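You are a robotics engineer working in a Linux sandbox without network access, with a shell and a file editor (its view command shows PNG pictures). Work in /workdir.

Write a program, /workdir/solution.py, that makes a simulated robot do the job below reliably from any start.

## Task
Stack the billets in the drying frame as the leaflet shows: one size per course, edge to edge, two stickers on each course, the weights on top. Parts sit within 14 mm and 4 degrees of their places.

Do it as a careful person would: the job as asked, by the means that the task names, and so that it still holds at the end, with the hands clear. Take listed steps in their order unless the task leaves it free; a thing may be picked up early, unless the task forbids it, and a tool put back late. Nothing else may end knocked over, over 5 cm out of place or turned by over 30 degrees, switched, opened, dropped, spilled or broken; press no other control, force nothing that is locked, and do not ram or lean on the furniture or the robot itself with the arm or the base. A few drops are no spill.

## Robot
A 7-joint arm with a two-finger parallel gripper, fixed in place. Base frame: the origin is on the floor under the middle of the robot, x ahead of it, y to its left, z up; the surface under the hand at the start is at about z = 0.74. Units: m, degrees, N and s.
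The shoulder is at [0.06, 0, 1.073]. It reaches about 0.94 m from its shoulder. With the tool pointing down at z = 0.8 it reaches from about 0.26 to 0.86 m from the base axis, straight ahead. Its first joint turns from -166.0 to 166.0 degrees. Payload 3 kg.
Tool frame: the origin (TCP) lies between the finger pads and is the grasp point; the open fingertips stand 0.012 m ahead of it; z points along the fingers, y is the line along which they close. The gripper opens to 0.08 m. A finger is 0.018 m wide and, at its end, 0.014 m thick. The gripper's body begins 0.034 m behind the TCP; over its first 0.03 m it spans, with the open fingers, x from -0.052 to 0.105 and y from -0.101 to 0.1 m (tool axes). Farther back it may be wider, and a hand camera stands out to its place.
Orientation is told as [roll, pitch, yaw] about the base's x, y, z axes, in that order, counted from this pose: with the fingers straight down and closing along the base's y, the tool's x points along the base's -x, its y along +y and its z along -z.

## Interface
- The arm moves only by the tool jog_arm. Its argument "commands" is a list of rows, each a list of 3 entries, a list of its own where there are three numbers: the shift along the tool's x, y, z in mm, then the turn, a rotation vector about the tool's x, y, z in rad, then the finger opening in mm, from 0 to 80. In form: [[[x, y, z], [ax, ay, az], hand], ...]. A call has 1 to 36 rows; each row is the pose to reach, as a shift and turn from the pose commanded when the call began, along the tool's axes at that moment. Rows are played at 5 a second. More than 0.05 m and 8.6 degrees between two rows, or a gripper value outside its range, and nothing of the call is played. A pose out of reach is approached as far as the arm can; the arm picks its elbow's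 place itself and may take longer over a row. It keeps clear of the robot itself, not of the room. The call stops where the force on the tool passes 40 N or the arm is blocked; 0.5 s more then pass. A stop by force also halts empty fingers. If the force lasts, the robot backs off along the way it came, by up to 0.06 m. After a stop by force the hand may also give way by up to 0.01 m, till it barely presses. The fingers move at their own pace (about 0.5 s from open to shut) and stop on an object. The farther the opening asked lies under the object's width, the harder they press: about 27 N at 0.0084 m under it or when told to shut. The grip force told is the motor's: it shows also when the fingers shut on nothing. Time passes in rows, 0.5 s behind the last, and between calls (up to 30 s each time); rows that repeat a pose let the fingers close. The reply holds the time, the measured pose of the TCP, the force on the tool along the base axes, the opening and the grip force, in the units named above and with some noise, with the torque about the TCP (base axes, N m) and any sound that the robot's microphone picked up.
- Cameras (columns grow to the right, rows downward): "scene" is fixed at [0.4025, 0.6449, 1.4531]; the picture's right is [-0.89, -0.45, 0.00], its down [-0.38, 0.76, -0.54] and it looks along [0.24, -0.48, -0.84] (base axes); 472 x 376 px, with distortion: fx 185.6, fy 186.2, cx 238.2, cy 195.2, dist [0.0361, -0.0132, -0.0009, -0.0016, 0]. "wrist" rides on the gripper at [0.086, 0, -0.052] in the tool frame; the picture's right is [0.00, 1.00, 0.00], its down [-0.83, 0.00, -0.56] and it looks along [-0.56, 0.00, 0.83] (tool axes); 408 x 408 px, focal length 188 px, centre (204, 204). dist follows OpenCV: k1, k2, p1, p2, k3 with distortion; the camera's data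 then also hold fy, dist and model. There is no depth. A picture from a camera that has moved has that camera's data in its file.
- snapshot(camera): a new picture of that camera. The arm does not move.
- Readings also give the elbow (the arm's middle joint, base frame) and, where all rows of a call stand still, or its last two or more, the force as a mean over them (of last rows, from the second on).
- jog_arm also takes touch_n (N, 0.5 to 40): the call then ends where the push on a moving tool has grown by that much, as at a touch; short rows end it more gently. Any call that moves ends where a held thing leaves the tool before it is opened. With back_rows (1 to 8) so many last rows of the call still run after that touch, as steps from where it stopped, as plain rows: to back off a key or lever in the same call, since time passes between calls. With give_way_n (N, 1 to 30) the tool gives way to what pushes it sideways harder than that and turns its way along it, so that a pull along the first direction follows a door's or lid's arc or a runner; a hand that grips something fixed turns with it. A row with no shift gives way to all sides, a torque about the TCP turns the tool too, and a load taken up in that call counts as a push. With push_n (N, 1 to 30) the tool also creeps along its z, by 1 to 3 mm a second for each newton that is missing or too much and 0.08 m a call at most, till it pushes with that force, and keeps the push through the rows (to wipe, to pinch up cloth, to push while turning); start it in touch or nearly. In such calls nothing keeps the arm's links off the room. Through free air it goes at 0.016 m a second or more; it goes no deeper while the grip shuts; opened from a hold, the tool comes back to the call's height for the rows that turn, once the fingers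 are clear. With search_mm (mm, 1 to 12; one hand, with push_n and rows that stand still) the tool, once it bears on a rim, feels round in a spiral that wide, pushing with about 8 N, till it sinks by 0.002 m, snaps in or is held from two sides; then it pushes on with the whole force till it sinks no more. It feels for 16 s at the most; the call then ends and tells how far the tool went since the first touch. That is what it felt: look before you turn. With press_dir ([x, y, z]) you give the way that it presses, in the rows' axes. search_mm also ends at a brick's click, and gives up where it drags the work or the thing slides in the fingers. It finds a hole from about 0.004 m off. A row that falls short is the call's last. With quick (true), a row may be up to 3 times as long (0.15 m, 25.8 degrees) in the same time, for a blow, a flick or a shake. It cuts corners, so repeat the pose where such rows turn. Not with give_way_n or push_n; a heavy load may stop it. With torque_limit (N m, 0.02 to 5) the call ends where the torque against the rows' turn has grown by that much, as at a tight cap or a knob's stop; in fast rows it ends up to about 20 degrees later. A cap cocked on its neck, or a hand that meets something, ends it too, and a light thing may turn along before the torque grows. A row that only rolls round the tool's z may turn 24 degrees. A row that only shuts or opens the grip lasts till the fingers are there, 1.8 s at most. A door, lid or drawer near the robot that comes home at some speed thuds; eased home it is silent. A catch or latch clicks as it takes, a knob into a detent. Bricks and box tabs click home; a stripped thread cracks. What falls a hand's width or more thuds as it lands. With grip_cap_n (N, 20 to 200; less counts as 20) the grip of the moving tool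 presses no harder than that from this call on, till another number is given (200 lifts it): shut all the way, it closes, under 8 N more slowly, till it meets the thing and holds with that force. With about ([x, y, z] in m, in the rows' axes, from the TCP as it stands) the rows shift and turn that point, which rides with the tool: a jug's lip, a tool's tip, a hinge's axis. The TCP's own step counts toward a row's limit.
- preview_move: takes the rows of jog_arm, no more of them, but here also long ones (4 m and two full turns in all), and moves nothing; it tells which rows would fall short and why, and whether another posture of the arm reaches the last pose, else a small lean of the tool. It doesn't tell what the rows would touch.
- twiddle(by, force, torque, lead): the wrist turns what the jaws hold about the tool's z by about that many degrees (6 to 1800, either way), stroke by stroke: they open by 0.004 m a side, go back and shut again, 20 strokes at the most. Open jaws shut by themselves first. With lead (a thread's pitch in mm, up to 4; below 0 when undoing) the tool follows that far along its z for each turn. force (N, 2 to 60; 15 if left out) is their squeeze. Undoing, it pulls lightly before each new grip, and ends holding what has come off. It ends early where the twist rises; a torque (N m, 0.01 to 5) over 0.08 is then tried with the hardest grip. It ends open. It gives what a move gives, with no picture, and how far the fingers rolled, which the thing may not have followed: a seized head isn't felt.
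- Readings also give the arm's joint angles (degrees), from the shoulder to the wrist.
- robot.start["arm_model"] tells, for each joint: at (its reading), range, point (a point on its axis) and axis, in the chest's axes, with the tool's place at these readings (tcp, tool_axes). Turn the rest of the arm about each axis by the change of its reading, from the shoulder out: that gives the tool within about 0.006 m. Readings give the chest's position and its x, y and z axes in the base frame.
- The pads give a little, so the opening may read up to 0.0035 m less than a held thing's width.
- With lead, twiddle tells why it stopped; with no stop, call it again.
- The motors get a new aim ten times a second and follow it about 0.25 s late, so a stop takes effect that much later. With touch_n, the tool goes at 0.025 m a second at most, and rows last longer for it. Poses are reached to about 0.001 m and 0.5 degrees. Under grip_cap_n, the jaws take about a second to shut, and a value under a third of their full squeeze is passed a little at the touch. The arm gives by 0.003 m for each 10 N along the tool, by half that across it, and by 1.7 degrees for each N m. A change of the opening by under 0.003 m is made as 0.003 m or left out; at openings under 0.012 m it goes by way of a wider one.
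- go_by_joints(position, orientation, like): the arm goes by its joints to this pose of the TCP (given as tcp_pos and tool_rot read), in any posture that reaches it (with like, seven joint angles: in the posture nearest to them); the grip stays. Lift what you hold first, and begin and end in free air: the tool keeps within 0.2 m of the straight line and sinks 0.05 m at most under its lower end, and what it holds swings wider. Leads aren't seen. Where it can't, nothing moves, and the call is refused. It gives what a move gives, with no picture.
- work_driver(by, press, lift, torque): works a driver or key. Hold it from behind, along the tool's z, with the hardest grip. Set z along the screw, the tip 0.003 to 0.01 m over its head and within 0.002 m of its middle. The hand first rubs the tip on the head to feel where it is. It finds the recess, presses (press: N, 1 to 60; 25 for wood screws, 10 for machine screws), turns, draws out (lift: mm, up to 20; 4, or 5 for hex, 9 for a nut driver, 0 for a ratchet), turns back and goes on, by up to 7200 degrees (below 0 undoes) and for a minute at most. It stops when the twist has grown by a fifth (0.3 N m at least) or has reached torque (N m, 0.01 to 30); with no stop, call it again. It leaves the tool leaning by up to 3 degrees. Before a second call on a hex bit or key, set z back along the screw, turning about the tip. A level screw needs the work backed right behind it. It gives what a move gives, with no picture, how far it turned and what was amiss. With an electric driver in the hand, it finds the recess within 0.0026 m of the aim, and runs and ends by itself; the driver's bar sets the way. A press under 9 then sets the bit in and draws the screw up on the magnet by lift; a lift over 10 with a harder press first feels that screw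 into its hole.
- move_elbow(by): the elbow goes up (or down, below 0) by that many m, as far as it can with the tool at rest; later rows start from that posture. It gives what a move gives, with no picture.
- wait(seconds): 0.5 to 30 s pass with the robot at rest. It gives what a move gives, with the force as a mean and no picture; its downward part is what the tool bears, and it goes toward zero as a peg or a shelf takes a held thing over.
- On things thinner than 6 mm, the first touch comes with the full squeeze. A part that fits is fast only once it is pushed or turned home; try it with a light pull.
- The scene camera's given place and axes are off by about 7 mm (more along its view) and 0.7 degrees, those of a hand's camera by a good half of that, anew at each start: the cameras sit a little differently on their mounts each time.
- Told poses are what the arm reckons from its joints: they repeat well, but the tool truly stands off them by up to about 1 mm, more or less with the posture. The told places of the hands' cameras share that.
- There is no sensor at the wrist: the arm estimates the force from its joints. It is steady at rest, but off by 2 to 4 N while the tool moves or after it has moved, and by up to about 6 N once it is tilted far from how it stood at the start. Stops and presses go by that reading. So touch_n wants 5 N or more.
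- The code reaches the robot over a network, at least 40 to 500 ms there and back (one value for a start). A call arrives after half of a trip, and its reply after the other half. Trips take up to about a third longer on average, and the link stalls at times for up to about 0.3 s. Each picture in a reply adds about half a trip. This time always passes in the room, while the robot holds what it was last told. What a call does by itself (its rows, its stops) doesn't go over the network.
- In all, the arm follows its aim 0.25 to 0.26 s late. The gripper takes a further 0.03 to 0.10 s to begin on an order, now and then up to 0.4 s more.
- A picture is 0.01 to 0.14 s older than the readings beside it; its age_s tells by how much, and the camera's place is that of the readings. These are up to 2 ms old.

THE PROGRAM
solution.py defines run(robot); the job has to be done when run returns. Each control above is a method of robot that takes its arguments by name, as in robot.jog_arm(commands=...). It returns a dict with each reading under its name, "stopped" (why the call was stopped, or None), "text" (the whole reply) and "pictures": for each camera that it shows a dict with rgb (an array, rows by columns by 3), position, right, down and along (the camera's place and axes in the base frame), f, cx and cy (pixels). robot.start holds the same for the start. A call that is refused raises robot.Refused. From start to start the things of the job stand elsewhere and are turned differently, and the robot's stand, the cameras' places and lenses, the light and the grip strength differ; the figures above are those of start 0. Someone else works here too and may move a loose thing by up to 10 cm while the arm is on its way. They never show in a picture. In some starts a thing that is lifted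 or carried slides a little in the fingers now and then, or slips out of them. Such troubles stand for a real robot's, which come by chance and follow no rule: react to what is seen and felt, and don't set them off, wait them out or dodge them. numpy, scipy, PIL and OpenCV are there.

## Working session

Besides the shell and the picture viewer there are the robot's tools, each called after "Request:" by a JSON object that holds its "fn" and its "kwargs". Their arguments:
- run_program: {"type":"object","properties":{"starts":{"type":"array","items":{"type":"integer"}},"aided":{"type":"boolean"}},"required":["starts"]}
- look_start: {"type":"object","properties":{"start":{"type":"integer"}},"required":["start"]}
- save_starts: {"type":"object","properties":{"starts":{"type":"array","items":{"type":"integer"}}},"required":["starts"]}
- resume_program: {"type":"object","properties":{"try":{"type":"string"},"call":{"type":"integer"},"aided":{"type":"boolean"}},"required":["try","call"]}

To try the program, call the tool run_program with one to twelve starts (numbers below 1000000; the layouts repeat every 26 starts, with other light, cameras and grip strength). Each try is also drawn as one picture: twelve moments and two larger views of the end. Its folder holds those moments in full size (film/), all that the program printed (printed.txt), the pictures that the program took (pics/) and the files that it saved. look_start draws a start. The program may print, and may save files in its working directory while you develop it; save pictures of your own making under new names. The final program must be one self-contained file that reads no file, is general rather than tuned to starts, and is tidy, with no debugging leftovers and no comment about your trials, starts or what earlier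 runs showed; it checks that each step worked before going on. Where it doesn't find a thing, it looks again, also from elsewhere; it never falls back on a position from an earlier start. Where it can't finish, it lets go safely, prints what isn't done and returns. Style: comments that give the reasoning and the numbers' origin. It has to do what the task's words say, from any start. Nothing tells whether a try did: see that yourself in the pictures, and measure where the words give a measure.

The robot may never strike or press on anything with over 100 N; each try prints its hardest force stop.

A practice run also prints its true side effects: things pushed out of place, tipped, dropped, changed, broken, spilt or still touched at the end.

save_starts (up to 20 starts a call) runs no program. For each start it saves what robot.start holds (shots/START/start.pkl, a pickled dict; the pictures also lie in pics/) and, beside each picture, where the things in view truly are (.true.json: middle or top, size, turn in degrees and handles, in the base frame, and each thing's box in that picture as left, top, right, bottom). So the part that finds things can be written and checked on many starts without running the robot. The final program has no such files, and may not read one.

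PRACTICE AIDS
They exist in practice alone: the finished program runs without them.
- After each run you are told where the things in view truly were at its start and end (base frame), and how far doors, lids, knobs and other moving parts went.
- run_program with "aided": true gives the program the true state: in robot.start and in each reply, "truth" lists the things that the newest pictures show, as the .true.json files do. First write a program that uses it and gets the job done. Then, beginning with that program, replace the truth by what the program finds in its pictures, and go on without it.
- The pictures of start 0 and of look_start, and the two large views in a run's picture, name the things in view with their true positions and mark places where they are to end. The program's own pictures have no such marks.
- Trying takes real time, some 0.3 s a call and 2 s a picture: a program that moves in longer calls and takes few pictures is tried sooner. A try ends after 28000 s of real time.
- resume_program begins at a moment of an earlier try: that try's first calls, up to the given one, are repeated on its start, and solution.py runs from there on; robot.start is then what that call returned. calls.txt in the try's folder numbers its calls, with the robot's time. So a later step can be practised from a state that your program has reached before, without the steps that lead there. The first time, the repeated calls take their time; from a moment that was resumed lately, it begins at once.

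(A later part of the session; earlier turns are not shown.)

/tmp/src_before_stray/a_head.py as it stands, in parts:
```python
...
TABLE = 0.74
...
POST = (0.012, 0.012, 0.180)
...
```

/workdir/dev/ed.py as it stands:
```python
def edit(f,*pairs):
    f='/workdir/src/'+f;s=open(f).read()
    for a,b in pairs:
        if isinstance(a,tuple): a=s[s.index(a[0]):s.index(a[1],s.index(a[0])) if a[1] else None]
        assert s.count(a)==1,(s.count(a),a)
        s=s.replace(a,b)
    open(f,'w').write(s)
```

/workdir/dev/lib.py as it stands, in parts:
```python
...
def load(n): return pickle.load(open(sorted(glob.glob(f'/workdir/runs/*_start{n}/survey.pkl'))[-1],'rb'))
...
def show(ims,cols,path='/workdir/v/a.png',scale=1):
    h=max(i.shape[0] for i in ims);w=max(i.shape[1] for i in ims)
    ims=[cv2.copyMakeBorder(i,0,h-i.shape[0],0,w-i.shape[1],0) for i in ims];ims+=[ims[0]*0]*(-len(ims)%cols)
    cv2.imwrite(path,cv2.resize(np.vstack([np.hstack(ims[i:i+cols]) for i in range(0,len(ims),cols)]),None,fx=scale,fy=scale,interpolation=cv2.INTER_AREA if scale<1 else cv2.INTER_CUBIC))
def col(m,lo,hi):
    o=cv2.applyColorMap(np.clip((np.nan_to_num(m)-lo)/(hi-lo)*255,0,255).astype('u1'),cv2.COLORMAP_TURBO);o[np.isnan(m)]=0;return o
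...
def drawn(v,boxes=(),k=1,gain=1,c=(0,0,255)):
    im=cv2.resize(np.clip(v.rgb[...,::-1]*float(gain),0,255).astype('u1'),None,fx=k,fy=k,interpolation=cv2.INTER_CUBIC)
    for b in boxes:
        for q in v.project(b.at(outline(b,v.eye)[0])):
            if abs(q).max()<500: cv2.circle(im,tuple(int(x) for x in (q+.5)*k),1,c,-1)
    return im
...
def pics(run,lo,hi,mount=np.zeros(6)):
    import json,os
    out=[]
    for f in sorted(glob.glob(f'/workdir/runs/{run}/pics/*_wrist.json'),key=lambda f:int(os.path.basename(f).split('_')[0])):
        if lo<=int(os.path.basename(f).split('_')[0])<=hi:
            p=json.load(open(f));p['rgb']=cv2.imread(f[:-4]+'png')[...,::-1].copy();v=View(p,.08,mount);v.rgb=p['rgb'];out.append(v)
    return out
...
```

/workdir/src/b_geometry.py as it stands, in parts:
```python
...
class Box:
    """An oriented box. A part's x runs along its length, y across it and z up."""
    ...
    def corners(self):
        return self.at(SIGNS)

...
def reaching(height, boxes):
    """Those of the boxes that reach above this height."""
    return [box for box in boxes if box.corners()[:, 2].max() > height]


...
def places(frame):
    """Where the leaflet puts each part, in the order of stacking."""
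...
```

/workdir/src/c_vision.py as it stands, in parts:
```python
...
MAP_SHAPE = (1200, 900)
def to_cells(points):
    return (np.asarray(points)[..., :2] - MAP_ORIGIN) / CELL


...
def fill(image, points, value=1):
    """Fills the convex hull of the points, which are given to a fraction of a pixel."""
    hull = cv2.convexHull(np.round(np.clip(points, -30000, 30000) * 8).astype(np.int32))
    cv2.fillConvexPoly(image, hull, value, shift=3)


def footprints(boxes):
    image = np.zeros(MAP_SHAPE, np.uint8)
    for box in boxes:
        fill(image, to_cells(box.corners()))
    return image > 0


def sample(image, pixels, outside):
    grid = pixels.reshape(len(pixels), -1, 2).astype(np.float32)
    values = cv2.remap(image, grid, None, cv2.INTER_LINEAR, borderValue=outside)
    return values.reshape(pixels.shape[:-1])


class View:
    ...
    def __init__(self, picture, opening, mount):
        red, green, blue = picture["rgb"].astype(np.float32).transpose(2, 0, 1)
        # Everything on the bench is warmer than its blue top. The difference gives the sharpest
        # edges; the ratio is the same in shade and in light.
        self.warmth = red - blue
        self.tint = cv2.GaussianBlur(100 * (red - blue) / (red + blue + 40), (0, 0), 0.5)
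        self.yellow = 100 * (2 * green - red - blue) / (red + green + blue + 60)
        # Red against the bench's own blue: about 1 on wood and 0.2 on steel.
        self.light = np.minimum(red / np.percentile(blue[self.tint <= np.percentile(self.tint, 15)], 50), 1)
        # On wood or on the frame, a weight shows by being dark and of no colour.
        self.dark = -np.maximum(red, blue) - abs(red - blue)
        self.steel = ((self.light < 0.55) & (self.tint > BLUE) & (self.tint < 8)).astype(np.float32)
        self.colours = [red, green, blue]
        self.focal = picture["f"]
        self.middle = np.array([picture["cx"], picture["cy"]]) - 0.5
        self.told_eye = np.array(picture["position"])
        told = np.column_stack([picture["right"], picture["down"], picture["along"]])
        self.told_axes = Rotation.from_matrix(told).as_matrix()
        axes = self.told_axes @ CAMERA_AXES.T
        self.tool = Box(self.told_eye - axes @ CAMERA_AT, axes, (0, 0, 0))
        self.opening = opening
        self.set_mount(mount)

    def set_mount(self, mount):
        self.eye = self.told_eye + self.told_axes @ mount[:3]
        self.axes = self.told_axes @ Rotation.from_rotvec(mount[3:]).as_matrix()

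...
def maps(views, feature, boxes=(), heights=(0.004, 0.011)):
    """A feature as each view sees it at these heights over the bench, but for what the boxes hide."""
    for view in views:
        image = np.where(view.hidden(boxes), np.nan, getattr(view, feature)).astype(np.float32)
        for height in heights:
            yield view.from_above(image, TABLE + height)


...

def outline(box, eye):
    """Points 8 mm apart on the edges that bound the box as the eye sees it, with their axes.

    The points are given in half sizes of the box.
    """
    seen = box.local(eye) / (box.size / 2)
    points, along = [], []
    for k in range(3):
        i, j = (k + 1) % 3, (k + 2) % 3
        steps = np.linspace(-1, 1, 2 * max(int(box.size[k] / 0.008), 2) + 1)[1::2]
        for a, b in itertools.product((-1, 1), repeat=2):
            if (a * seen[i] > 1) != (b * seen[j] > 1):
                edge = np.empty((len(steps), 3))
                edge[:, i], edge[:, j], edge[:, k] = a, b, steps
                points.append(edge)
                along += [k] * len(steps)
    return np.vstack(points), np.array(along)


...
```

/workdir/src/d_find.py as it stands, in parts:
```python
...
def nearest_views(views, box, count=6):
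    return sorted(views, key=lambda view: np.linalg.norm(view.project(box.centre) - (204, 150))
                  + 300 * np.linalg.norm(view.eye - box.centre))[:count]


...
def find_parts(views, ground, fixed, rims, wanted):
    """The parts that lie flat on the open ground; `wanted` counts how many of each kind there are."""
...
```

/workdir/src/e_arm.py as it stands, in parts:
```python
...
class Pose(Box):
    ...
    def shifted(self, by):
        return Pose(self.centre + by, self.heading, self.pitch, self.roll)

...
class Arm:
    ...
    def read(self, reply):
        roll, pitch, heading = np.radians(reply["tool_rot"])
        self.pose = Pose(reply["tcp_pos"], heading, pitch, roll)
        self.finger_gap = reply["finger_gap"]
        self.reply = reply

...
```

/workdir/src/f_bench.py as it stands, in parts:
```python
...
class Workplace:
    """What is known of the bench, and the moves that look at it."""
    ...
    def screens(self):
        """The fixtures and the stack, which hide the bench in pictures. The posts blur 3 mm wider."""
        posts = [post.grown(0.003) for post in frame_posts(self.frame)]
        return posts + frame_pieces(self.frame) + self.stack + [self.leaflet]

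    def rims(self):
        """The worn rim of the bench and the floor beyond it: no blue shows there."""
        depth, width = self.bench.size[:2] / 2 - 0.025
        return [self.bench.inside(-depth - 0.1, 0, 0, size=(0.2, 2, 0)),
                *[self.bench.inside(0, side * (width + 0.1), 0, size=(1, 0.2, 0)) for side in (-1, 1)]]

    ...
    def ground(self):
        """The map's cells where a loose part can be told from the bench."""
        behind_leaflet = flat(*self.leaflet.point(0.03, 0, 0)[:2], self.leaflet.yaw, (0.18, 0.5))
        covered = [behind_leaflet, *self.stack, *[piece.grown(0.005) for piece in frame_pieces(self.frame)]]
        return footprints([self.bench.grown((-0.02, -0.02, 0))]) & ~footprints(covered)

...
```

```bash
cd /workdir && cat src/h_work.py
```

```text
# ---------------------------------------------------------------------------------- stacking

COURSE_START = -POST_Y + POST[0] / 2 + 0.003  # a course is begun 3 mm from the posts on one side
PATIENCE = 40  # so many moves may pass with no part stacked; a failed one counts as four
FINGER_GAP = 0.018  # a billet is set down this far from its neighbour: a finger and its way to open


class Stacker(Workplace):
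    """Carries out the planner's moves."""

    def __init__(self, robot):
        super().__init__(robot)
        self.tried = []  # the poses of all moves so far
        self.taken = None  # the grip by which the held part was picked up
        self.doubts = 0  # how often the picture of a held weight has kept it from being stacked
        self.mapped = False  # whether the loose parts lie where they were last seen or put
        self.settled = False  # whether the top layer lies as it should
        self.shaken = False  # whether a part may have fallen on the stack

    def layer(self, kind):
        """The parts of this kind that lie uppermost in the stack."""
        return list(itertools.takewhile(lambda part: part.kind == kind, self.stack[::-1]))[::-1]

    def across(self, part, y):
        """The shift across the frame that brings the part's middle to this y."""
        return self.frame.axes[:, 1] * (y - self.frame.local(part.centre)[1])

    def landing(self):
        """Where the next part is set down."""
        place = places(self.frame)[len(self.stack)]
        if place.kind in BILLETS:
            # A course starts at the posts, which leaves room for a finger beside its last billet.
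            laid = len(self.layer(place.kind))
            y = COURSE_START + (laid + 0.5) * place.size[1] + (FINGER_GAP if laid else 0)
            return place.shifted(self.across(place, y))
        if place.kind == "sticker":
            # Over a bearer close to the robot the arm cannot fold enough, so the sticker lands farther in.
            inward = self.frame.axes[:, 0] * -np.sign(self.frame.local(place.centre)[0])
            spots = [place.shifted(by * inward) for by in np.arange(0, 0.1, 0.01)]
            return next((spot for spot in spots if Pose(spot.centre, spot.yaw).fold() > 0.195), place)
        return place

    def lower(self, goal):
        """Goes straight down to the goal, by feel from where anything comes near. Returns how far it fell short."""
        arm = self.arm
        near = self.fixtures() + self.stack
        hand = goal.fingers(arm.finger_gap) + goal.body() + arm.carried(goal)
        free = next((up for up in np.arange(0.035, 0.25, 0.02)
                     if gap([box.shifted(up * UP) for box in hand], near, RISE) > 0.012), 0.25)
        if goal.centre[2] + free < arm.pose.centre[2] - 0.01:
            arm.line(goal.shifted(free * UP))
        elif np.linalg.norm((goal.centre - arm.pose.centre)[:2]) > 0.0007:
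            arm.line(goal.at_height(arm.pose.centre[2]))
        # The force reading wanders by up to 4 N as the arm moves, so only a second stop counts.
        for _ in range(2):
            if not arm.feel(goal, force=8, step=0.004):
                return 0
            note(" STOP", (arm.pose.centre - goal.centre) * 1e3, arm.reply["wrist_force"], arm.reply["moment"])  # DEV
        return arm.pose.centre[2] - goal.centre[2]

    def touch_down(self, pose, above):
        """Lowers the hand till it bears on something. Returns whether that is at the pose, or at most so far above.

        Stretched out, the arm gives by 1 mm for each newton, so it aims 11 mm deeper.
        """
        arm = self.arm
        return (self.lower(pose.shifted(above * UP)) < 0.002 and arm.feel(pose.shifted(-0.011 * UP), step=0.0015)
                and arm.pose.centre[2] > pose.centre[2] - 0.005)

    def lift(self):
        """Goes straight up. The first 30 mm are slow, and end whatever press the arm still holds."""
        arm = self.arm
        if arm.pose.centre[2] < CRUISE - 0.04:
            stopped = arm.jog([arm.pose.shifted(up * UP) for up in (0.004, 0.012, 0.022, 0.03)])
            if stopped:
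                raise Trouble(stopped)
        try:
            arm.line(arm.pose.at_height(max(CRUISE, arm.pose.centre[2])))
        except FellShort:
            arm.unwind()

    def locate(self, move, least):
        """The move for its part as it is seen now."""
        others = self.all_but([move.part])
        view = self.look()
        seen, hits = refit([view], move.part, others, (8, 4, 2.5))
        keep("locate", view, move.part, others)  # DEV
        note(" see", (move.part.local(seen.centre) * 1e3)[:2], np.degrees(wrap(seen.yaw - move.part.yaw)), hits)  # DEV
        if hits < least:
            raise Trouble(f"a {move.part.kind} is not where it was")
        self.loose[self.loose.index(move.part)] = seen
        move = move.for_part(seen)
        if move.room(self.fixtures() + self.stack).min() < -0.002:
            raise Trouble(f"the {seen.kind} lies too close to the frame for this move")
        return move

    def approach(self, move):
        """Brings the hand just over the part. It looks from high up and, as things get moved, again from close by."""
        self.arm.opening = OPEN
        self.travel(move.pose.at_height(CRUISE))
        move = self.locate(move, 0.45 if move.part.propped else 0.6)
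        if self.lower(move.pose.shifted(0.08 * UP)):
            raise Trouble("the hand met something over the part")
        return self.locate(move, 0.3)

    def pick(self, move):
        move = self.approach(move)
        arm, width = self.arm, move.part.size[1]
        around = [part for part in self.loose if part is not move.part] + self.stack + self.fixtures()
        arm.set_opening(width + 2 * np.clip(gap(move.pose.fingers(width), around, RISE) / 2, SLACK, 0.008))
        short = self.lower(move.pose)
        if short > grip_depth(move.part) - 0.009:  # less than half a pad is no safe hold
            raise Trouble("the hand came down on something")
        move = move._replace(pose=move.pose.shifted(short * UP))
        arm.set_opening(0)
        note(" grip", arm.finger_gap * 1e3, arm.reply["gripper_force"])  # DEV
        if not -0.0035 < arm.finger_gap - width < 0.002:
            raise Trouble(f"the fingers did not close on the {move.part.kind}")
        self.loose.remove(move.part)
        arm.take(move.part)
        self.taken = move
        self.lift()
        return move

    def take_over(self, move, fixed):
        """Picks the part up and brings it high over its goal. Returns the pose that sets it down."""
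        put = self.pick(move).put(move.goal, fixed + self.loose)
        if not put:
            raise Trouble("the hold does not serve to set the part down")
        self.travel(put.pose.at_height(CRUISE))
        return put.pose

    def let_go(self):
        self.arm.held = None
        self.arm.set_opening(self.arm.finger_gap + 0.005)

    def set_down(self, pose):
        """Lowers the held part till it rests and lets go. It may have slid 13 mm in the grip."""
        if not self.touch_down(pose, 0.013):
            raise Trouble("the part did not come to rest where it should")
        note(" down", (self.arm.pose.centre - pose.centre) * 1e3)  # DEV
        self.let_go()

    def carry(self, move):
        self.set_down(self.take_over(move, self.fixtures() + self.stack))
        self.loose.append(move.goal)
        self.lift()

    def drag(self, move):
        arm, shift = self.arm, move.shift
        move = self.approach(move)
        arm.set_opening(move.opening)
        if not self.touch_down(move.pose, 0.004):
            raise Trouble(f"the fingers did not meet the {move.part.kind}'s top")
        note(" top", (arm.pose.centre - move.pose.centre) * 1e3)  # DEV
        # The arm's stiffness changes with its reach, so the press is renewed every 40 mm.
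        start, depth, legs = arm.pose, 0, int(np.linalg.norm(shift) / 0.04) + 1
        for _ in range(legs):
            depth = arm.bear_down(18 if move.part.kind == "weight" else 9, depth)
            note(" p", arm.reply["wrist_force"][2], depth * 1e3)  # DEV
            stopped = arm.jog([arm.pose.shifted(shift / legs * k / 6) for k in range(1, 7)])
            sunk = arm.pose.centre[2] < start.centre[2] - 0.004  # the part has rolled, or the tips slid off it
            if stopped or sunk:
                self.mapped = False
                break
        note(" dragged", (arm.pose.centre - start.centre - shift) * 1e3, arm.reply["wrist_force"], arm.reply["stopped"])  # DEV
        self.loose[self.loose.index(move.part)] = move.part.shifted((arm.pose.centre - start.centre) * (1, 1, 0))
        self.lift()

    def push(self, parts, shift):
        """Shoves the first of these stacked parts, and with it the others, which lie against it."""
        if np.linalg.norm(shift) < 0.002:
            return
        arm, kind = self.arm, parts[0].kind
        moves = list(pushes(parts[0], shift, self.room() + frame_posts(self.frame)))
        if not moves and np.linalg.norm(shift) < 0.01:  # 14 mm are allowed
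            return
        if not moves:
            raise Trouble(f"there is no room to push the {kind}")
        move = min(moves, key=lambda move: (sum(map(move.pose.is_like, self.tried)), move.pose.fold() < 0.215))
        self.tried.append(move.pose)
        arm.opening = move.opening
        self.travel(move.pose.at_height(CRUISE))
        if self.lower(move.pose) > 0.003:
            raise Trouble("a finger came down on the stack")
        # A full course slides at 5 N and the frame at 20 N.
        end = move.pose.shifted(move.shift)
        arm.feel(end, force=12, step=0.002)
        short = (end.centre - arm.pose.centre) @ unit(shift)
        note(" push", short * 1e3, np.array(arm.reply["wrist_force"]) @ unit(shift), bool(arm.reply["stopped"]))  # DEV
        arm.line(arm.pose.shifted(-0.004 * unit(shift)))
        self.lift()
        if short > 0.003:
            raise Trouble(f"the {kind} would not slide")
        self.stack = [part.shifted(shift) if part in parts else part for part in self.stack]

    def close_course(self, kind):
        """Pushes the last billet up to its neighbour, and a full course to the middle of the frame."""
        course, width = self.layer(kind), SIZES[kind][1]
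        snug = self.frame.local(course[0].centre)[1] + (len(course) - 1) * width
        self.push(course[-1:], self.across(course[-1], snug))
        if len(course) == dict(LAYERS)[kind]:
            course = self.layer(kind)
            self.push(course, self.across(course[0], (1 - len(course)) / 2 * width))

    def inspect_course(self, kind):
        """Looks at the full course from above, and pushes in a billet that stands out at an end."""
        course, arm = self.layer(kind), self.arm
        arm.opening = OPEN
        # Leaning by 12 degrees and looking along the billets, the camera has both their ends in view.
        poses = [Pose((*self.frame.centre[:2], 1.0), self.frame.yaw + half, np.radians(12)) for half in (0, np.pi)]
        self.travel(min(poses, key=lambda pose: (not pose.reachable(), abs(pose.polar()[3] - np.pi / 4))))
        view = self.look()
        seen, hits = measure_course(view, course, self.all_but(course))
        keep("course", view, course[0], self.stack); note(" course", hits, [np.round(b.local(a.centre)[:2] * 1e3).astype(int) for a, b in zip(seen, course)]); true(course)  # DEV
        for billet, actual in zip(course, seen):
            along = billet.local(actual.centre)[0]
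            if hits > 0.6 and abs(along) > 0.009:  # 14 mm are allowed, and the picture is good to 3
                off = billet.shifted(along * billet.axes[:, 0])
                self.stack[self.stack.index(billet)] = off
                self.push([off], billet.centre - off.centre)

    def settle(self):
        """Brings the top layer from where its parts were set down to where they belong."""
        last = self.stack[-1]
        if last.kind == "sticker":
            self.push([last], places(self.frame)[len(self.stack) - 1].centre - last.centre)
        elif last.kind in BILLETS:
            self.close_course(last.kind)
            if len(self.layer(last.kind)) == dict(LAYERS)[last.kind]:
                self.inspect_course(last.kind)

    def centre_stickers(self):
        """A falling part may have knocked an uncovered sticker aside. Closing fingers draw it back."""
        arm = self.arm
        for sticker in (part for part in self.stack if part.kind == "sticker"):
            fixed = self.fixtures() + [part for part in self.stack if part is not sticker]
            wide = (grip._replace(opening=OPEN) for grip in grips(sticker, fixed, offsets=[0]))
            grip = next((grip for grip in wide if grip.possible(fixed)), None)
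            if grip and gap([sticker.grown(-0.003)], fixed, RISE) > 0:
                arm.opening = OPEN
                self.travel(grip.pose.at_height(CRUISE))
                if self.lower(grip.pose):
                    raise Trouble("a finger came down on the stack")
                arm.set_opening(0)
                gripped = arm.finger_gap
                note(" centred", gripped * 1e3)  # DEV
                self.let_go()
                self.lift()
                if abs(gripped - sticker.size[1]) > 0.0035:
                    raise Trouble("a sticker has been knocked from its place")

    def check_frame(self, view):
        """The frame stands loose on the bench too. The held part hides it in some pictures."""
        arm = self.arm
        others = [part.grown(0.004) for part in arm.carried(arm.pose) + self.stack] + self.loose + self.rims()
        seen, misses = refit_frame([view], self.frame, others)
        keep("held", view, arm.carried(arm.pose)[0], self.stack); true(arm.carried(arm.pose))  # DEV
        if len(misses) > 30 and (hit_share(misses) < 0.8 or moved(self.frame, seen) > 0.004): note(" frame?", len(misses), hit_share(misses), moved(self.frame, seen) * 1e3)  # DEV
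        if len(misses) > 30 and (hit_share(misses) < 0.5 or moved(self.frame, seen) > 0.008):
            raise Trouble("the frame is not where it was")

    def thread(self, pose, weight):
        """Lowers the held weight over its two posts, 30 mm deep with 1.5 mm of play, and lets go."""
        arm = self.arm
        arm.line(pose.shifted(0.045 * UP))
        arm.feel(pose.shifted(-0.005 * UP), force=9, step=0.002)
        for _ in range(2):
            note(" thread", (arm.pose.centre - pose.centre) @ weight.axes * 1e3)  # DEV
            if arm.pose.centre[2] > pose.centre[2] + 0.004:
                arm.jog([arm.pose] * 3, push_n=11, search_mm=6, press_dir=(-UP @ arm.pose.axes).tolist())
        short = arm.pose.centre[2] - pose.centre[2]
        if short > 0.024:
            raise Trouble("the weight's holes did not find the posts")
        self.let_go()
        if short > 0.004:
            # It hung lower in the grip, or stuck and has slid home now. Shut tips feel for its top.
            self.lift()
            arm.set_opening(0)
            high = self.lower(pose.shifted((grip_depth(self.taken.part) + 0.002) * UP))
            note(" high", short * 1e3, high * 1e3)  # DEV
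            if high > 0.003:
                self.lift()
                arm.set_opening(weight.size[1] + 0.016)
                self.lower(pose.shifted(high * UP))
                arm.set_opening(0)
                arm.take(weight.shifted(high * UP))
                raise Trouble("the weight did not slide down the posts")

    def stack_part(self, move):
        arm, landing = self.arm, move.goal
        pose = self.take_over(move, self.fixtures())
        view = self.look()
        self.check_frame(view)
        if landing.kind in BILLETS:
            # Past the post tops it keeps 8 mm farther from them than where it lands.
            inward = -0.008 * np.sign(self.frame.local(landing.centre)[1]) * self.frame.axes[:, 1]
            if self.lower(pose.shifted(inward + 0.028 * UP)):
                raise Trouble("the billet met something over the stack")
        if landing.kind == "weight":
            # A hole jams on its post at a tilt of 12 degrees, and the search for the posts reaches some
            # 6 mm. If a new grip does not cure it, the picture may mislead, and touch has to decide.
            tilt, off = measure_held(view, *arm.carried(arm.pose))
            if (tilt > np.radians(6) or off > 0.008) and self.doubts < 2:
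                self.doubts += 1
                raise Trouble("the weight sits badly in the fingers")
            self.doubts = 0
            self.thread(pose, landing)
        else:
            self.set_down(pose)
        self.stack.append(landing)
        self.settled = False
        self.lift()
        if landing.kind not in BILLETS: keep("placed", self.look(), landing, self.stack); true([landing])  # DEV

    def step(self):
        if self.stack and not self.settled:
            self.settle()
        self.settled = True
        if self.shaken and not any(part.propped for part in self.loose):
            self.centre_stickers()
            self.shaken = False
        landing = self.landing()
        move = Planner(self).next_move(landing, self.tried)
        if not move:
            raise Trouble(f"no {landing.kind} was found that the hand can get at")
        note(len(self.stack), move.action, move.part.kind[:3], tuple(int(v * 1e3) for v in move.part.centre[:2]), round(np.degrees(move.pose.pitch)), "t%d" % self.arm.reply["clock"])  # DEV
        self.tried.append(move.pose)
        self.mapped = not (move.part.on_side or move.part.propped)
        {"drag": self.drag, "carry": self.carry, "stack": self.stack_part}[move.action](move)

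    def free_hand(self):
        """Lifts the hand clear, and puts a held part back where it came from."""
        arm = self.arm
        if not arm.held and arm.finger_gap > arm.opening + 0.003:
            self.let_go()
        self.lift()
        if arm.held:
            self.travel(self.taken.pose.at_height(CRUISE))
            self.lower(self.taken.pose.shifted(-0.002 * UP))
            self.let_go()
            self.lift()
        arm.opening = OPEN

    def work(self):
        """Stacks part by part. After any trouble it frees the hand and maps the bench anew."""
        total, patience = sum(count for _, count in LAYERS), PATIENCE
        while len(self.stack) < total and patience > 0:
            stacked = len(self.stack)
            try:
                if self.mapped:
                    self.step()
                    patience = PATIENCE if len(self.stack) > stacked else patience - 1
                else:
                    self.free_hand()
                    self.survey()
                    self.mapped = True
            except (Trouble, self.robot.Refused) as trouble:
                print(f"Looking again: {trouble}")
                note("TROUBLE", str(trouble)[:60], self.arm.pose.centre * 1e3, self.arm.reply["wrist_force"], self.arm.reply["clock"], [k[:90] for k in self.arm.reply["text"].split("\n") if "heard" in k or "sound" in k or "reach" in k])  # DEV
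                self.mapped, patience = False, patience - 4
                if isinstance(trouble, Slipped):  # half the frame, half a part and a stop's way make 0.3
                    self.shaken |= np.linalg.norm((self.arm.pose.centre - self.frame.centre)[:2]) < 0.3
        with contextlib.suppress(Trouble, self.robot.Refused):
            self.free_hand()
        left = [kind for kind, count in LAYERS for _ in range(count)][len(self.stack):]
        print(f"Not done. Still to be stacked: {dict(Counter(left))}" if left else "The stack is complete.")


def run(robot):
    Stacker(robot).work()
```

```bash
cd /workdir && cat dev/t46.py; cat dev/lib.py; cat dev/devtools.py; cat dev/x_drop2.py; ls runs | tail -40 | tr '\n' ' '; du -sh runs; df -h /workdir | tail -1
```

```text
exec(open('/workdir/dev/lib.py').read())
*B,mount=pickle.load(open('/tmp/w117.pkl','rb'));bench,frame,leaf=[Box(*b) for b in B]
V=pics('042_start117',595,660,mount);print(len(V))
def grain(v,s0=.7,s1=3):
    g=np.log(sum(v.colours)+30);d=cv2.GaussianBlur(g,(0,0),s0)-cv2.GaussianBlur(g,(0,0),s1)
    return d/np.sqrt(cv2.GaussianBlur(d*d,(0,0),s1)+.01**2)
for v in V: v.grain=grain(v)
stack=places(frame)[:13];solids=frame_posts(frame)+frame_pieces(frame)+stack
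c=to_cells(frame.centre).astype(int);roi=np.s_[c[1]-130:c[1]+130,c[0]-130:c[0]+130]
t0=time.time();H=np.arange(0,.2,.003);S=[]
for h in H:
    s=q=n=0
    for laid in maps(V,'grain',reaching(TABLE+h+.006,solids),[h]):
        laid=laid[roi];ok=np.isfinite(laid);laid=np.nan_to_num(laid);s=s+laid;q=q+laid*laid;n=n+ok
    n=n.astype('f4');num=(s*s-q)/np.maximum(n-1,1);den=q+.3*(1+n*.3)
    S.append(cv2.GaussianBlur(num,(0,0),2.5)/cv2.GaussianBlur(den,(0,0),2.5))
S=np.array(S);print(time.time()-t0);np.save('/tmp/S.npy',S)
hm=H[S.argmax(0)];conf=S.max(0)
show([col(np.where(conf>.2,hm,np.nan),0,.2),col(np.where(conf>.2,hm,np.nan),.09,.16),col(conf,0,1)],3,scale=1.7)
import glob,pickle,time,sys
for f in sorted(glob.glob('/workdir/src/*.py')): exec(compile(open(f).read(),f,'exec'))
def load(n): return pickle.load(open(sorted(glob.glob(f'/workdir/runs/*_start{n}/survey.pkl'))[-1],'rb'))
STARTS=[0,2,4,5,6,7,12,13,16,17,19,23]
def tbox(t):
    s=t['size'];return Box(t['centre'],turn('z',np.radians(t['yaw']+90)),(s[1],s[0],s[2]),t['name'].replace('short ',''))
def show(ims,cols,path='/workdir/v/a.png',scale=1):
    h=max(i.shape[0] for i in ims);w=max(i.shape[1] for i in ims)
    ims=[cv2.copyMakeBorder(i,0,h-i.shape[0],0,w-i.shape[1],0) for i in ims];ims+=[ims[0]*0]*(-len(ims)%cols)
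    cv2.imwrite(path,cv2.resize(np.vstack([np.hstack(ims[i:i+cols]) for i in range(0,len(ims),cols)]),None,fx=scale,fy=scale,interpolation=cv2.INTER_AREA if scale<1 else cv2.INTER_CUBIC))
def col(m,lo,hi):
    o=cv2.applyColorMap(np.clip((np.nan_to_num(m)-lo)/(hi-lo)*255,0,255).astype('u1'),cv2.COLORMAP_TURBO);o[np.isnan(m)]=0;return o
def world(n,cls=None):
    d=pickle.load(open('/workdir/dev/worlds.pkl','rb'))[n];cls=cls or Workplace;w=cls.__new__(cls)
    w.bench,w.leaflet,w.frame=[Box(*d[k]) for k in('bench','leaflet','frame')];w.loose=[Box(*p) for p in d['loose']];w.mount=d['mount'];return w
def sketch(w,extra=(),S=300,title=''):
    im=np.full((int(1.1*S),int(1.55*S),3),255,'u1');b=w.bench
    px=lambda P:(np.c_[.775-b.local(P)[:,1],.45-b.local(P)[:,0]]*S*8).astype('i4')
    def dr(x,c,f=True):
        h=cv2.convexHull(px(x.corners()));cv2.fillConvexPoly(im,h,c,cv2.LINE_AA,3) if f else cv2.polylines(im,[h],True,c,1,cv2.LINE_AA,3)
    dr(b,(240,215,190));dr(w.leaflet,(200,200,200))
    for x in frame_pieces(w.frame): dr(x,(0,190,230) if x.size[2]>.02 else (150,230,250))
    C={'square billet':(60,60,200),'narrow billet':(60,160,60),'wide billet':(200,90,60),'sticker':(170,60,170),'weight':(0,0,0)}
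    for x in w.loose: dr(x,C[x.kind])
    cv2.circle(im,tuple(int(v) for v in px(SHOULDER[None])[0]),int(.793*S*8),(120,120,120),1,cv2.LINE_AA,3)
    for x,c in extra: dr(x,c,False)
    cv2.putText(im,title,(3,18),0,.6,(0,0,0),2);return im
def note(*a): pass
def keep(*a): pass
def unplain(x):
    if isinstance(x,tuple) and x and isinstance(x[0],str) and x[0]=='view': v=View(*x[1:]);v.rgb=x[1]['rgb'];return v
    if isinstance(x,tuple) and x and isinstance(x[0],str) and x[0]=='box': return Box(*x[1:])
    if isinstance(x,list): return [unplain(y) for y in x]
    return x
def kept(run,tags=None):
    f=open(sorted(glob.glob(f'/workdir/runs/{run}*/keep.pkl'),key=len)[0],'rb')
    while True:
        try: t,a,w=pickle.load(f)
        except Exception: return
        if not tags or t in tags: yield t,unplain(a),unplain(w)
def drawn(v,boxes=(),k=1,gain=1,c=(0,0,255)):
    im=cv2.resize(np.clip(v.rgb[...,::-1]*float(gain),0,255).astype('u1'),None,fx=k,fy=k,interpolation=cv2.INTER_CUBIC)
    for b in boxes:
        for q in v.project(b.at(outline(b,v.eye)[0])):
            if abs(q).max()<500: cv2.circle(im,tuple(int(x) for x in (q+.5)*k),1,c,-1)
    return im
def true(*a): pass
_M=pickle.load(open('/workdir/shots/0/start.pkl','rb'))['arm_model']
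def fk(q):
    R,t=np.eye(3),np.array([0,0,1.073]);P,A=[],[]
    for a,p,ax,v in zip(_M['at'],np.array(_M['point']),np.array(_M['axis']),q):
        P.append(R@p+t);A.append(R@ax);r=Rotation.from_rotvec(np.radians(v-a)*ax).as_matrix();t=R@(p-r@p)+t;R=R@r
    return np.array(P),np.array(A),R@_M['tcp']+t
def pics(run,lo,hi,mount=np.zeros(6)):
    import json,os
    out=[]
    for f in sorted(glob.glob(f'/workdir/runs/{run}/pics/*_wrist.json'),key=lambda f:int(os.path.basename(f).split('_')[0])):
        if lo<=int(os.path.basename(f).split('_')[0])<=hi:
            p=json.load(open(f));p['rgb']=cv2.imread(f[:-4]+'png')[...,::-1].copy();v=View(p,.08,mount);v.rgb=p['rgb'];out.append(v)
    return out
def nth(run,tag,k):
    f=open(f'/workdir/runs/{run}/keep.pkl','rb');P=[]
    while True:
        p=f.tell()
        try: t,a,w=pickle.load(f)
        except Exception: break
        if t==tag: P.append(p)
    f.seek(P[k]);t,a,w=pickle.load(f);return t,unplain(a),unplain(w)
import pickle
def _f(x):
    if isinstance(x,(float,np.floating)): return ('%.2f'%x if abs(x)<1 else '%.1f'%x)
    if isinstance(x,(np.ndarray,list,tuple)): return '('+' '.join(_f(y) for y in x)+')'
    return str(x)
_LOG=open('log.txt','w')
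def note(*a):
    s=' '.join(map(_f,a));_LOG.write(s if s.startswith(' ') else '\n'+s);_LOG.flush()
def _plain(x):
    if isinstance(x,View): return ('view',x._pic,x.opening,x._mount)
    if isinstance(x,Box): return ('box',x.centre,x.axes,x.size,x.kind)
    if isinstance(x,(list,tuple)): return [_plain(y) for y in x]
    return x
_KEEP=open('keep.pkl','wb')
def keep(tag,*a):
    w=_W[0];pickle.dump((tag,_plain(a),_plain([w.frame,w.bench,w.leaflet,w.loose])),_KEEP);_KEEP.flush()
_W=[]
_vi=View.__init__
def _init(self,picture,opening,mount): self._pic=picture;_vi(self,picture,opening,mount)
View.__init__=_init
_sm=View.set_mount
def _set(self,m): self._mount=np.array(m);_sm(self,m)
View.set_mount=_set
_wi=Workplace.__init__
def _winit(self,robot): _W.append(self);_wi(self,robot)
Workplace.__init__=_winit

_TRUTH=[None]
def _look(self):
    r=self.robot.snapshot(camera="wrist");_TRUTH[0]=r.get('truth')
    return View(r["pictures"]["wrist"], self.arm.finger_gap, self.mount)
Workplace.look=_look
def true(boxes):
    if not _TRUTH[0]: return
    for b in boxes:
        T=[t for t in _TRUTH[0] if t['name'].endswith(b.kind)]
        t=min(T,key=lambda t:np.linalg.norm(t['centre']-b.centre),default=None)
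        if t and np.linalg.norm(t['centre']-b.centre)<.04: note(' T',tuple(int(round(v*1e3)) for v in b.local(np.array(t['centre']))),int(round(np.degrees(wrap(np.radians(t['yaw']+90)-b.yaw,np.pi)))))

_POST=open('post.txt','w')
_rd=Arm.read
def _read(self,reply):
    _rd(self,reply)
    if "joint angles" in reply: _POST.write(' '.join(map(str,[reply["clock"],*reply["tcp_pos"],*reply["tool_rot"],*reply["joint angles"],*reply["elbow"]]))+'\n');_POST.flush()
Arm.read=_read

_jog=Arm.jog
def _jog2(self,poses,**o):
    p0=self.pose;f0=self.reply["wrist_force"]
    s=_jog(self,poses,**o)
    if s and 'as much as was asked' not in s: note(' HALT',s[:110],list(o),'from',p0.centre*1e3,f0,'at',(self.pose.centre-p0.centre)*1e3,'aim',(poses[-1].centre-p0.centre)*1e3,self.reply["wrist_force"],self.reply["clock"])
    return s
Arm.jog=_jog2
_tv=Workplace.travel;_D=dict(left=2,rng=None)
def _travel(self,goal):
    arm=self.arm
    if arm.held and arm.held.kind=='weight' and _D['left'] and not self.taken.part.propped:
        if _D['rng'] is None: _D['rng']=np.random.default_rng(int(self.frame.centre[0]*1e6))
        rng=_D['rng']
        if rng.random()<(.8 if len(self.stack)>=18 else .5) and (len(self.stack)>=18 or _D['left']==2):
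            _D['left']-=1;path=self.route(goal);k=int(len(path)*rng.uniform(.45,1.05));path+=path[-1:]*6
            arm.follow(path[:k]);note(' DROP',arm.pose.centre*1e3);arm.opening=.035;arm.jog(path[k:k+2]);arm.opening=0;arm.jog([arm.pose]*4)
    _tv(self,goal)
Workplace.travel=_travel
038_start3 038_start5 038_start8 038_start9 039_start0 039_start11 039_start17 039_start20 039_start24 039_start3 039_start8 039_start9 040_start24 041_start0 041_start10 041_start13 041_start16 041_start21 041_start22 041_start24 041_start9 042_start108 042_start109 042_start111 042_start112 042_start114 042_start117 042_start118 042_start119 042_start121 042_start122 042_start123 042_start124 043_start114 043_start119 043_start123 043_start124 044_start114 045_start114 046_start114 13G	runs
/dev/vda        252G   14G   68G  17% /
```

```bash
cd /workdir && sed -i 's/595,660/595,656/' dev/t46.py && time python dev/t46.py
```

```text
29
25.112012147903442
real	0m27.225s
user	0m37.841s
sys	0m2.497s
```

View /workdir/v/a.png

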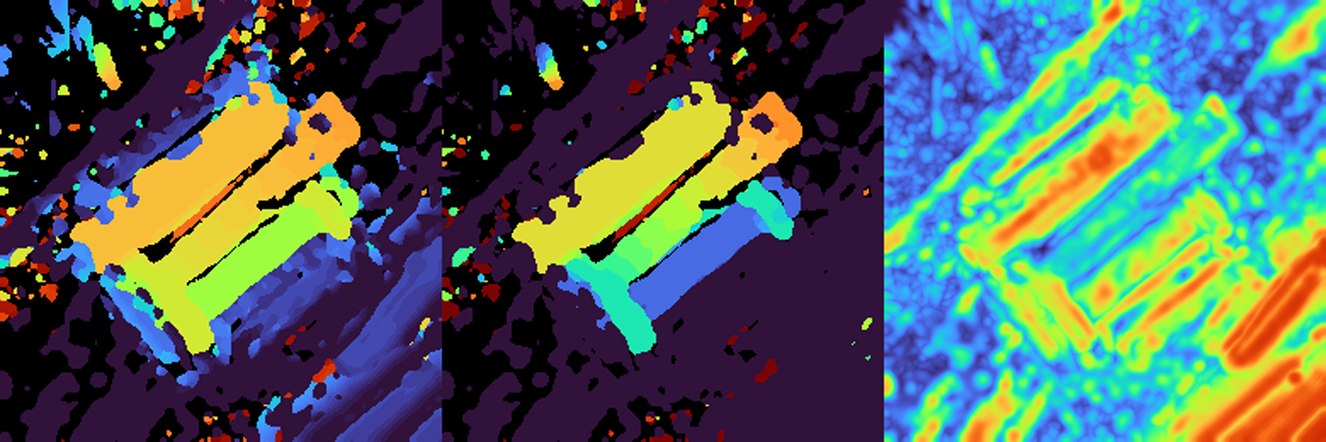

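```bash
cd /workdir && cp -r src /tmp/src_before_wood && cat dev/ed.py && cat > dev/t47.py <<'E'
exec(open('/workdir/dev/lib.py').read())
*B,mount=pickle.load(open('/tmp/w117.pkl','rb'));bench,frame,leaf=[Box(*b) for b in B]
V=pics('042_start117',595,656,mount)
stack=places(frame)[:13]
near=nearest_views(V,Box((*frame.centre[:2],.86),np.eye(3),(0,0,0)),6)
show([drawn(v,stack[-2:],1.5) for v in near],3,scale=.8)
E
python dev/t47.py; ls runs/042_start117 | head -20
```

```text
def edit(f,*pairs):
    f='/workdir/src/'+f;s=open(f).read()
    for a,b in pairs:
        if isinstance(a,tuple): a=s[s.index(a[0]):s.index(a[1],s.index(a[0])) if a[1] else None]
        assert s.count(a)==1,(s.count(a),a)
        s=s.replace(a,b)
    open(f,'w').write(s)
calls.txt
film
film.png
pics
printed.txt
solution.py
```

View /workdir/v/a.png

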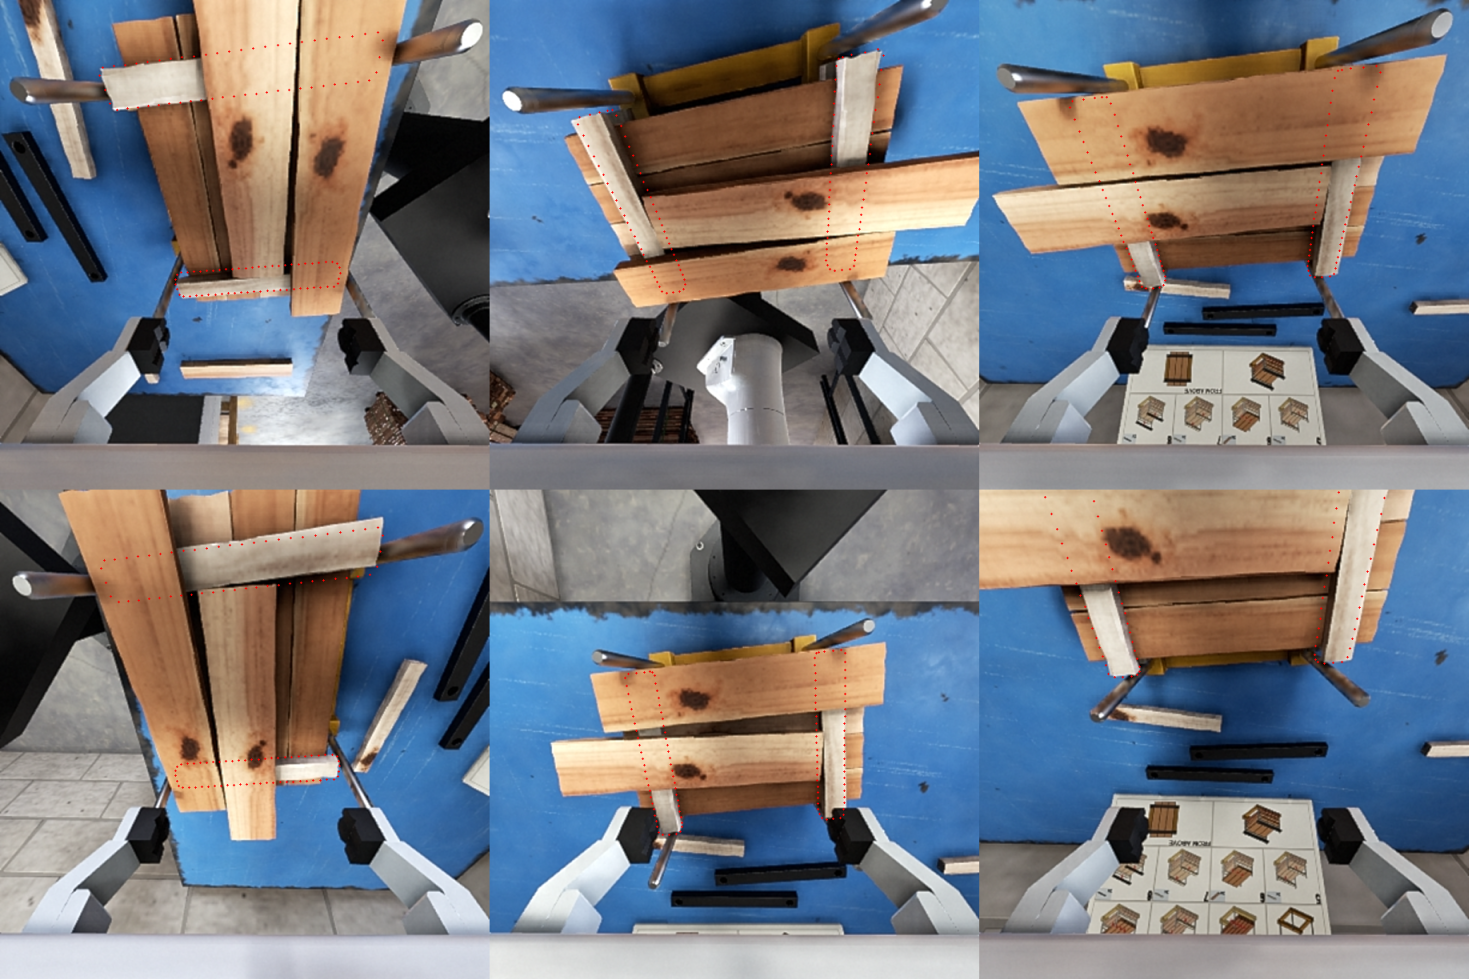

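```bash
cd /workdir && cat > /tmp/e1.py <<'E'
exec(open('/workdir/dev/ed.py').read())
edit('c_vision.py',
('''    def set_mount(self, mount):
''','''    @functools.cached_property
    def grain(self):
        """The fine pattern of light and dark, at an even strength. Under 1 % it is noise."""
        grey = np.log(sum(self.colours) + 30)
        fine = smooth(grey, 0.7) - smooth(grey, 3)
        return fine / np.sqrt(smooth(fine ** 2, 3) + 0.01 ** 2)

    def set_mount(self, mount):
'''),
('''def sample(image, pixels, outside):''','''def smooth(image, sigma):
    return cv2.GaussianBlur(image, (0, 0), sigma)


def sample(image, pixels, outside):'''),
('cv2.GaussianBlur(100 * (red - blue) / (red + blue + 40), (0, 0), 0.5)','smooth(100 * (red - blue) / (red + blue + 40), 0.5)'),
('''def outline(box, eye):''','''def relief(views, solids):
    """At each cell of the map, the height at which the views agree on the grain; NaN if they never do."""
    best, tops = np.full(MAP_SHAPE, 0.2, np.float32), np.full(MAP_SHAPE, np.nan)
    for height in np.arange(0, POST[2] + 0.03, 0.003):
        total, squares, count = np.zeros((3, *MAP_SHAPE), np.float32)
        for laid in maps(views, "grain", reaching(TABLE + height + 0.006, solids), [height]):
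            count += np.isfinite(laid)
            total += cv2.patchNaNs(laid)
            squares += laid ** 2
        # The mean product of two views, against their mean square. Faint grain counts for less.
        agreed = smooth((total ** 2 - squares) / np.maximum(count - 1, 1), 2.5) / smooth(squares + 0.1 * count + 0.3, 2.5)
        tops[agreed > best] = TABLE + height
        best = np.maximum(best, agreed)
    return tops


def outline(box, eye):'''))
E
python /tmp/e1.py && cat > dev/t47.py <<'E'
exec(open('/workdir/dev/lib.py').read())
*B,mount=pickle.load(open('/tmp/w117.pkl','rb'));w=Workplace.__new__(Workplace);w.bench,w.frame,w.leaflet=[Box(*b) for b in B]
V=pics('042_start117',595,656,mount)
w.stack=places(w.frame)[:14];w.stack[-1]=w.stack[-1].shifted(-.01*w.frame.axes[:,1])
w.loose=find_parts(V,w.ground(),w.screens(),w.rims(),Counter(p.kind for p in places(w.frame)[14:]));print([p.kind for p in w.loose])
t0=time.time();solids=w.screens()+w.loose;T=relief(V,solids);print(time.time()-t0)
known=np.full(MAP_SHAPE,TABLE,np.float32)
for b in sorted(solids,key=lambda b:b.corners()[:,2].max()): fill(known,to_cells(b.corners()),b.corners()[:,2].max())
pickle.dump((T,known),open('/tmp/T.pkl','wb'))
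ex=T-cv2.dilate(known,np.ones((5,5)));ex[~footprints([w.bench])]=np.nan
c=np.argwhere(footprints([w.bench]));r=np.s_[c[:,0].min():c[:,0].max(),c[:,1].min():c[:,1].max()]
show([col(T[r],.74,.94),col(ex[r],-.03,.03)],2,scale=1)
E
python dev/t47.py
```

```text
['sticker', 'sticker', 'wide billet', 'weight', 'weight']
22.9861056804657
```

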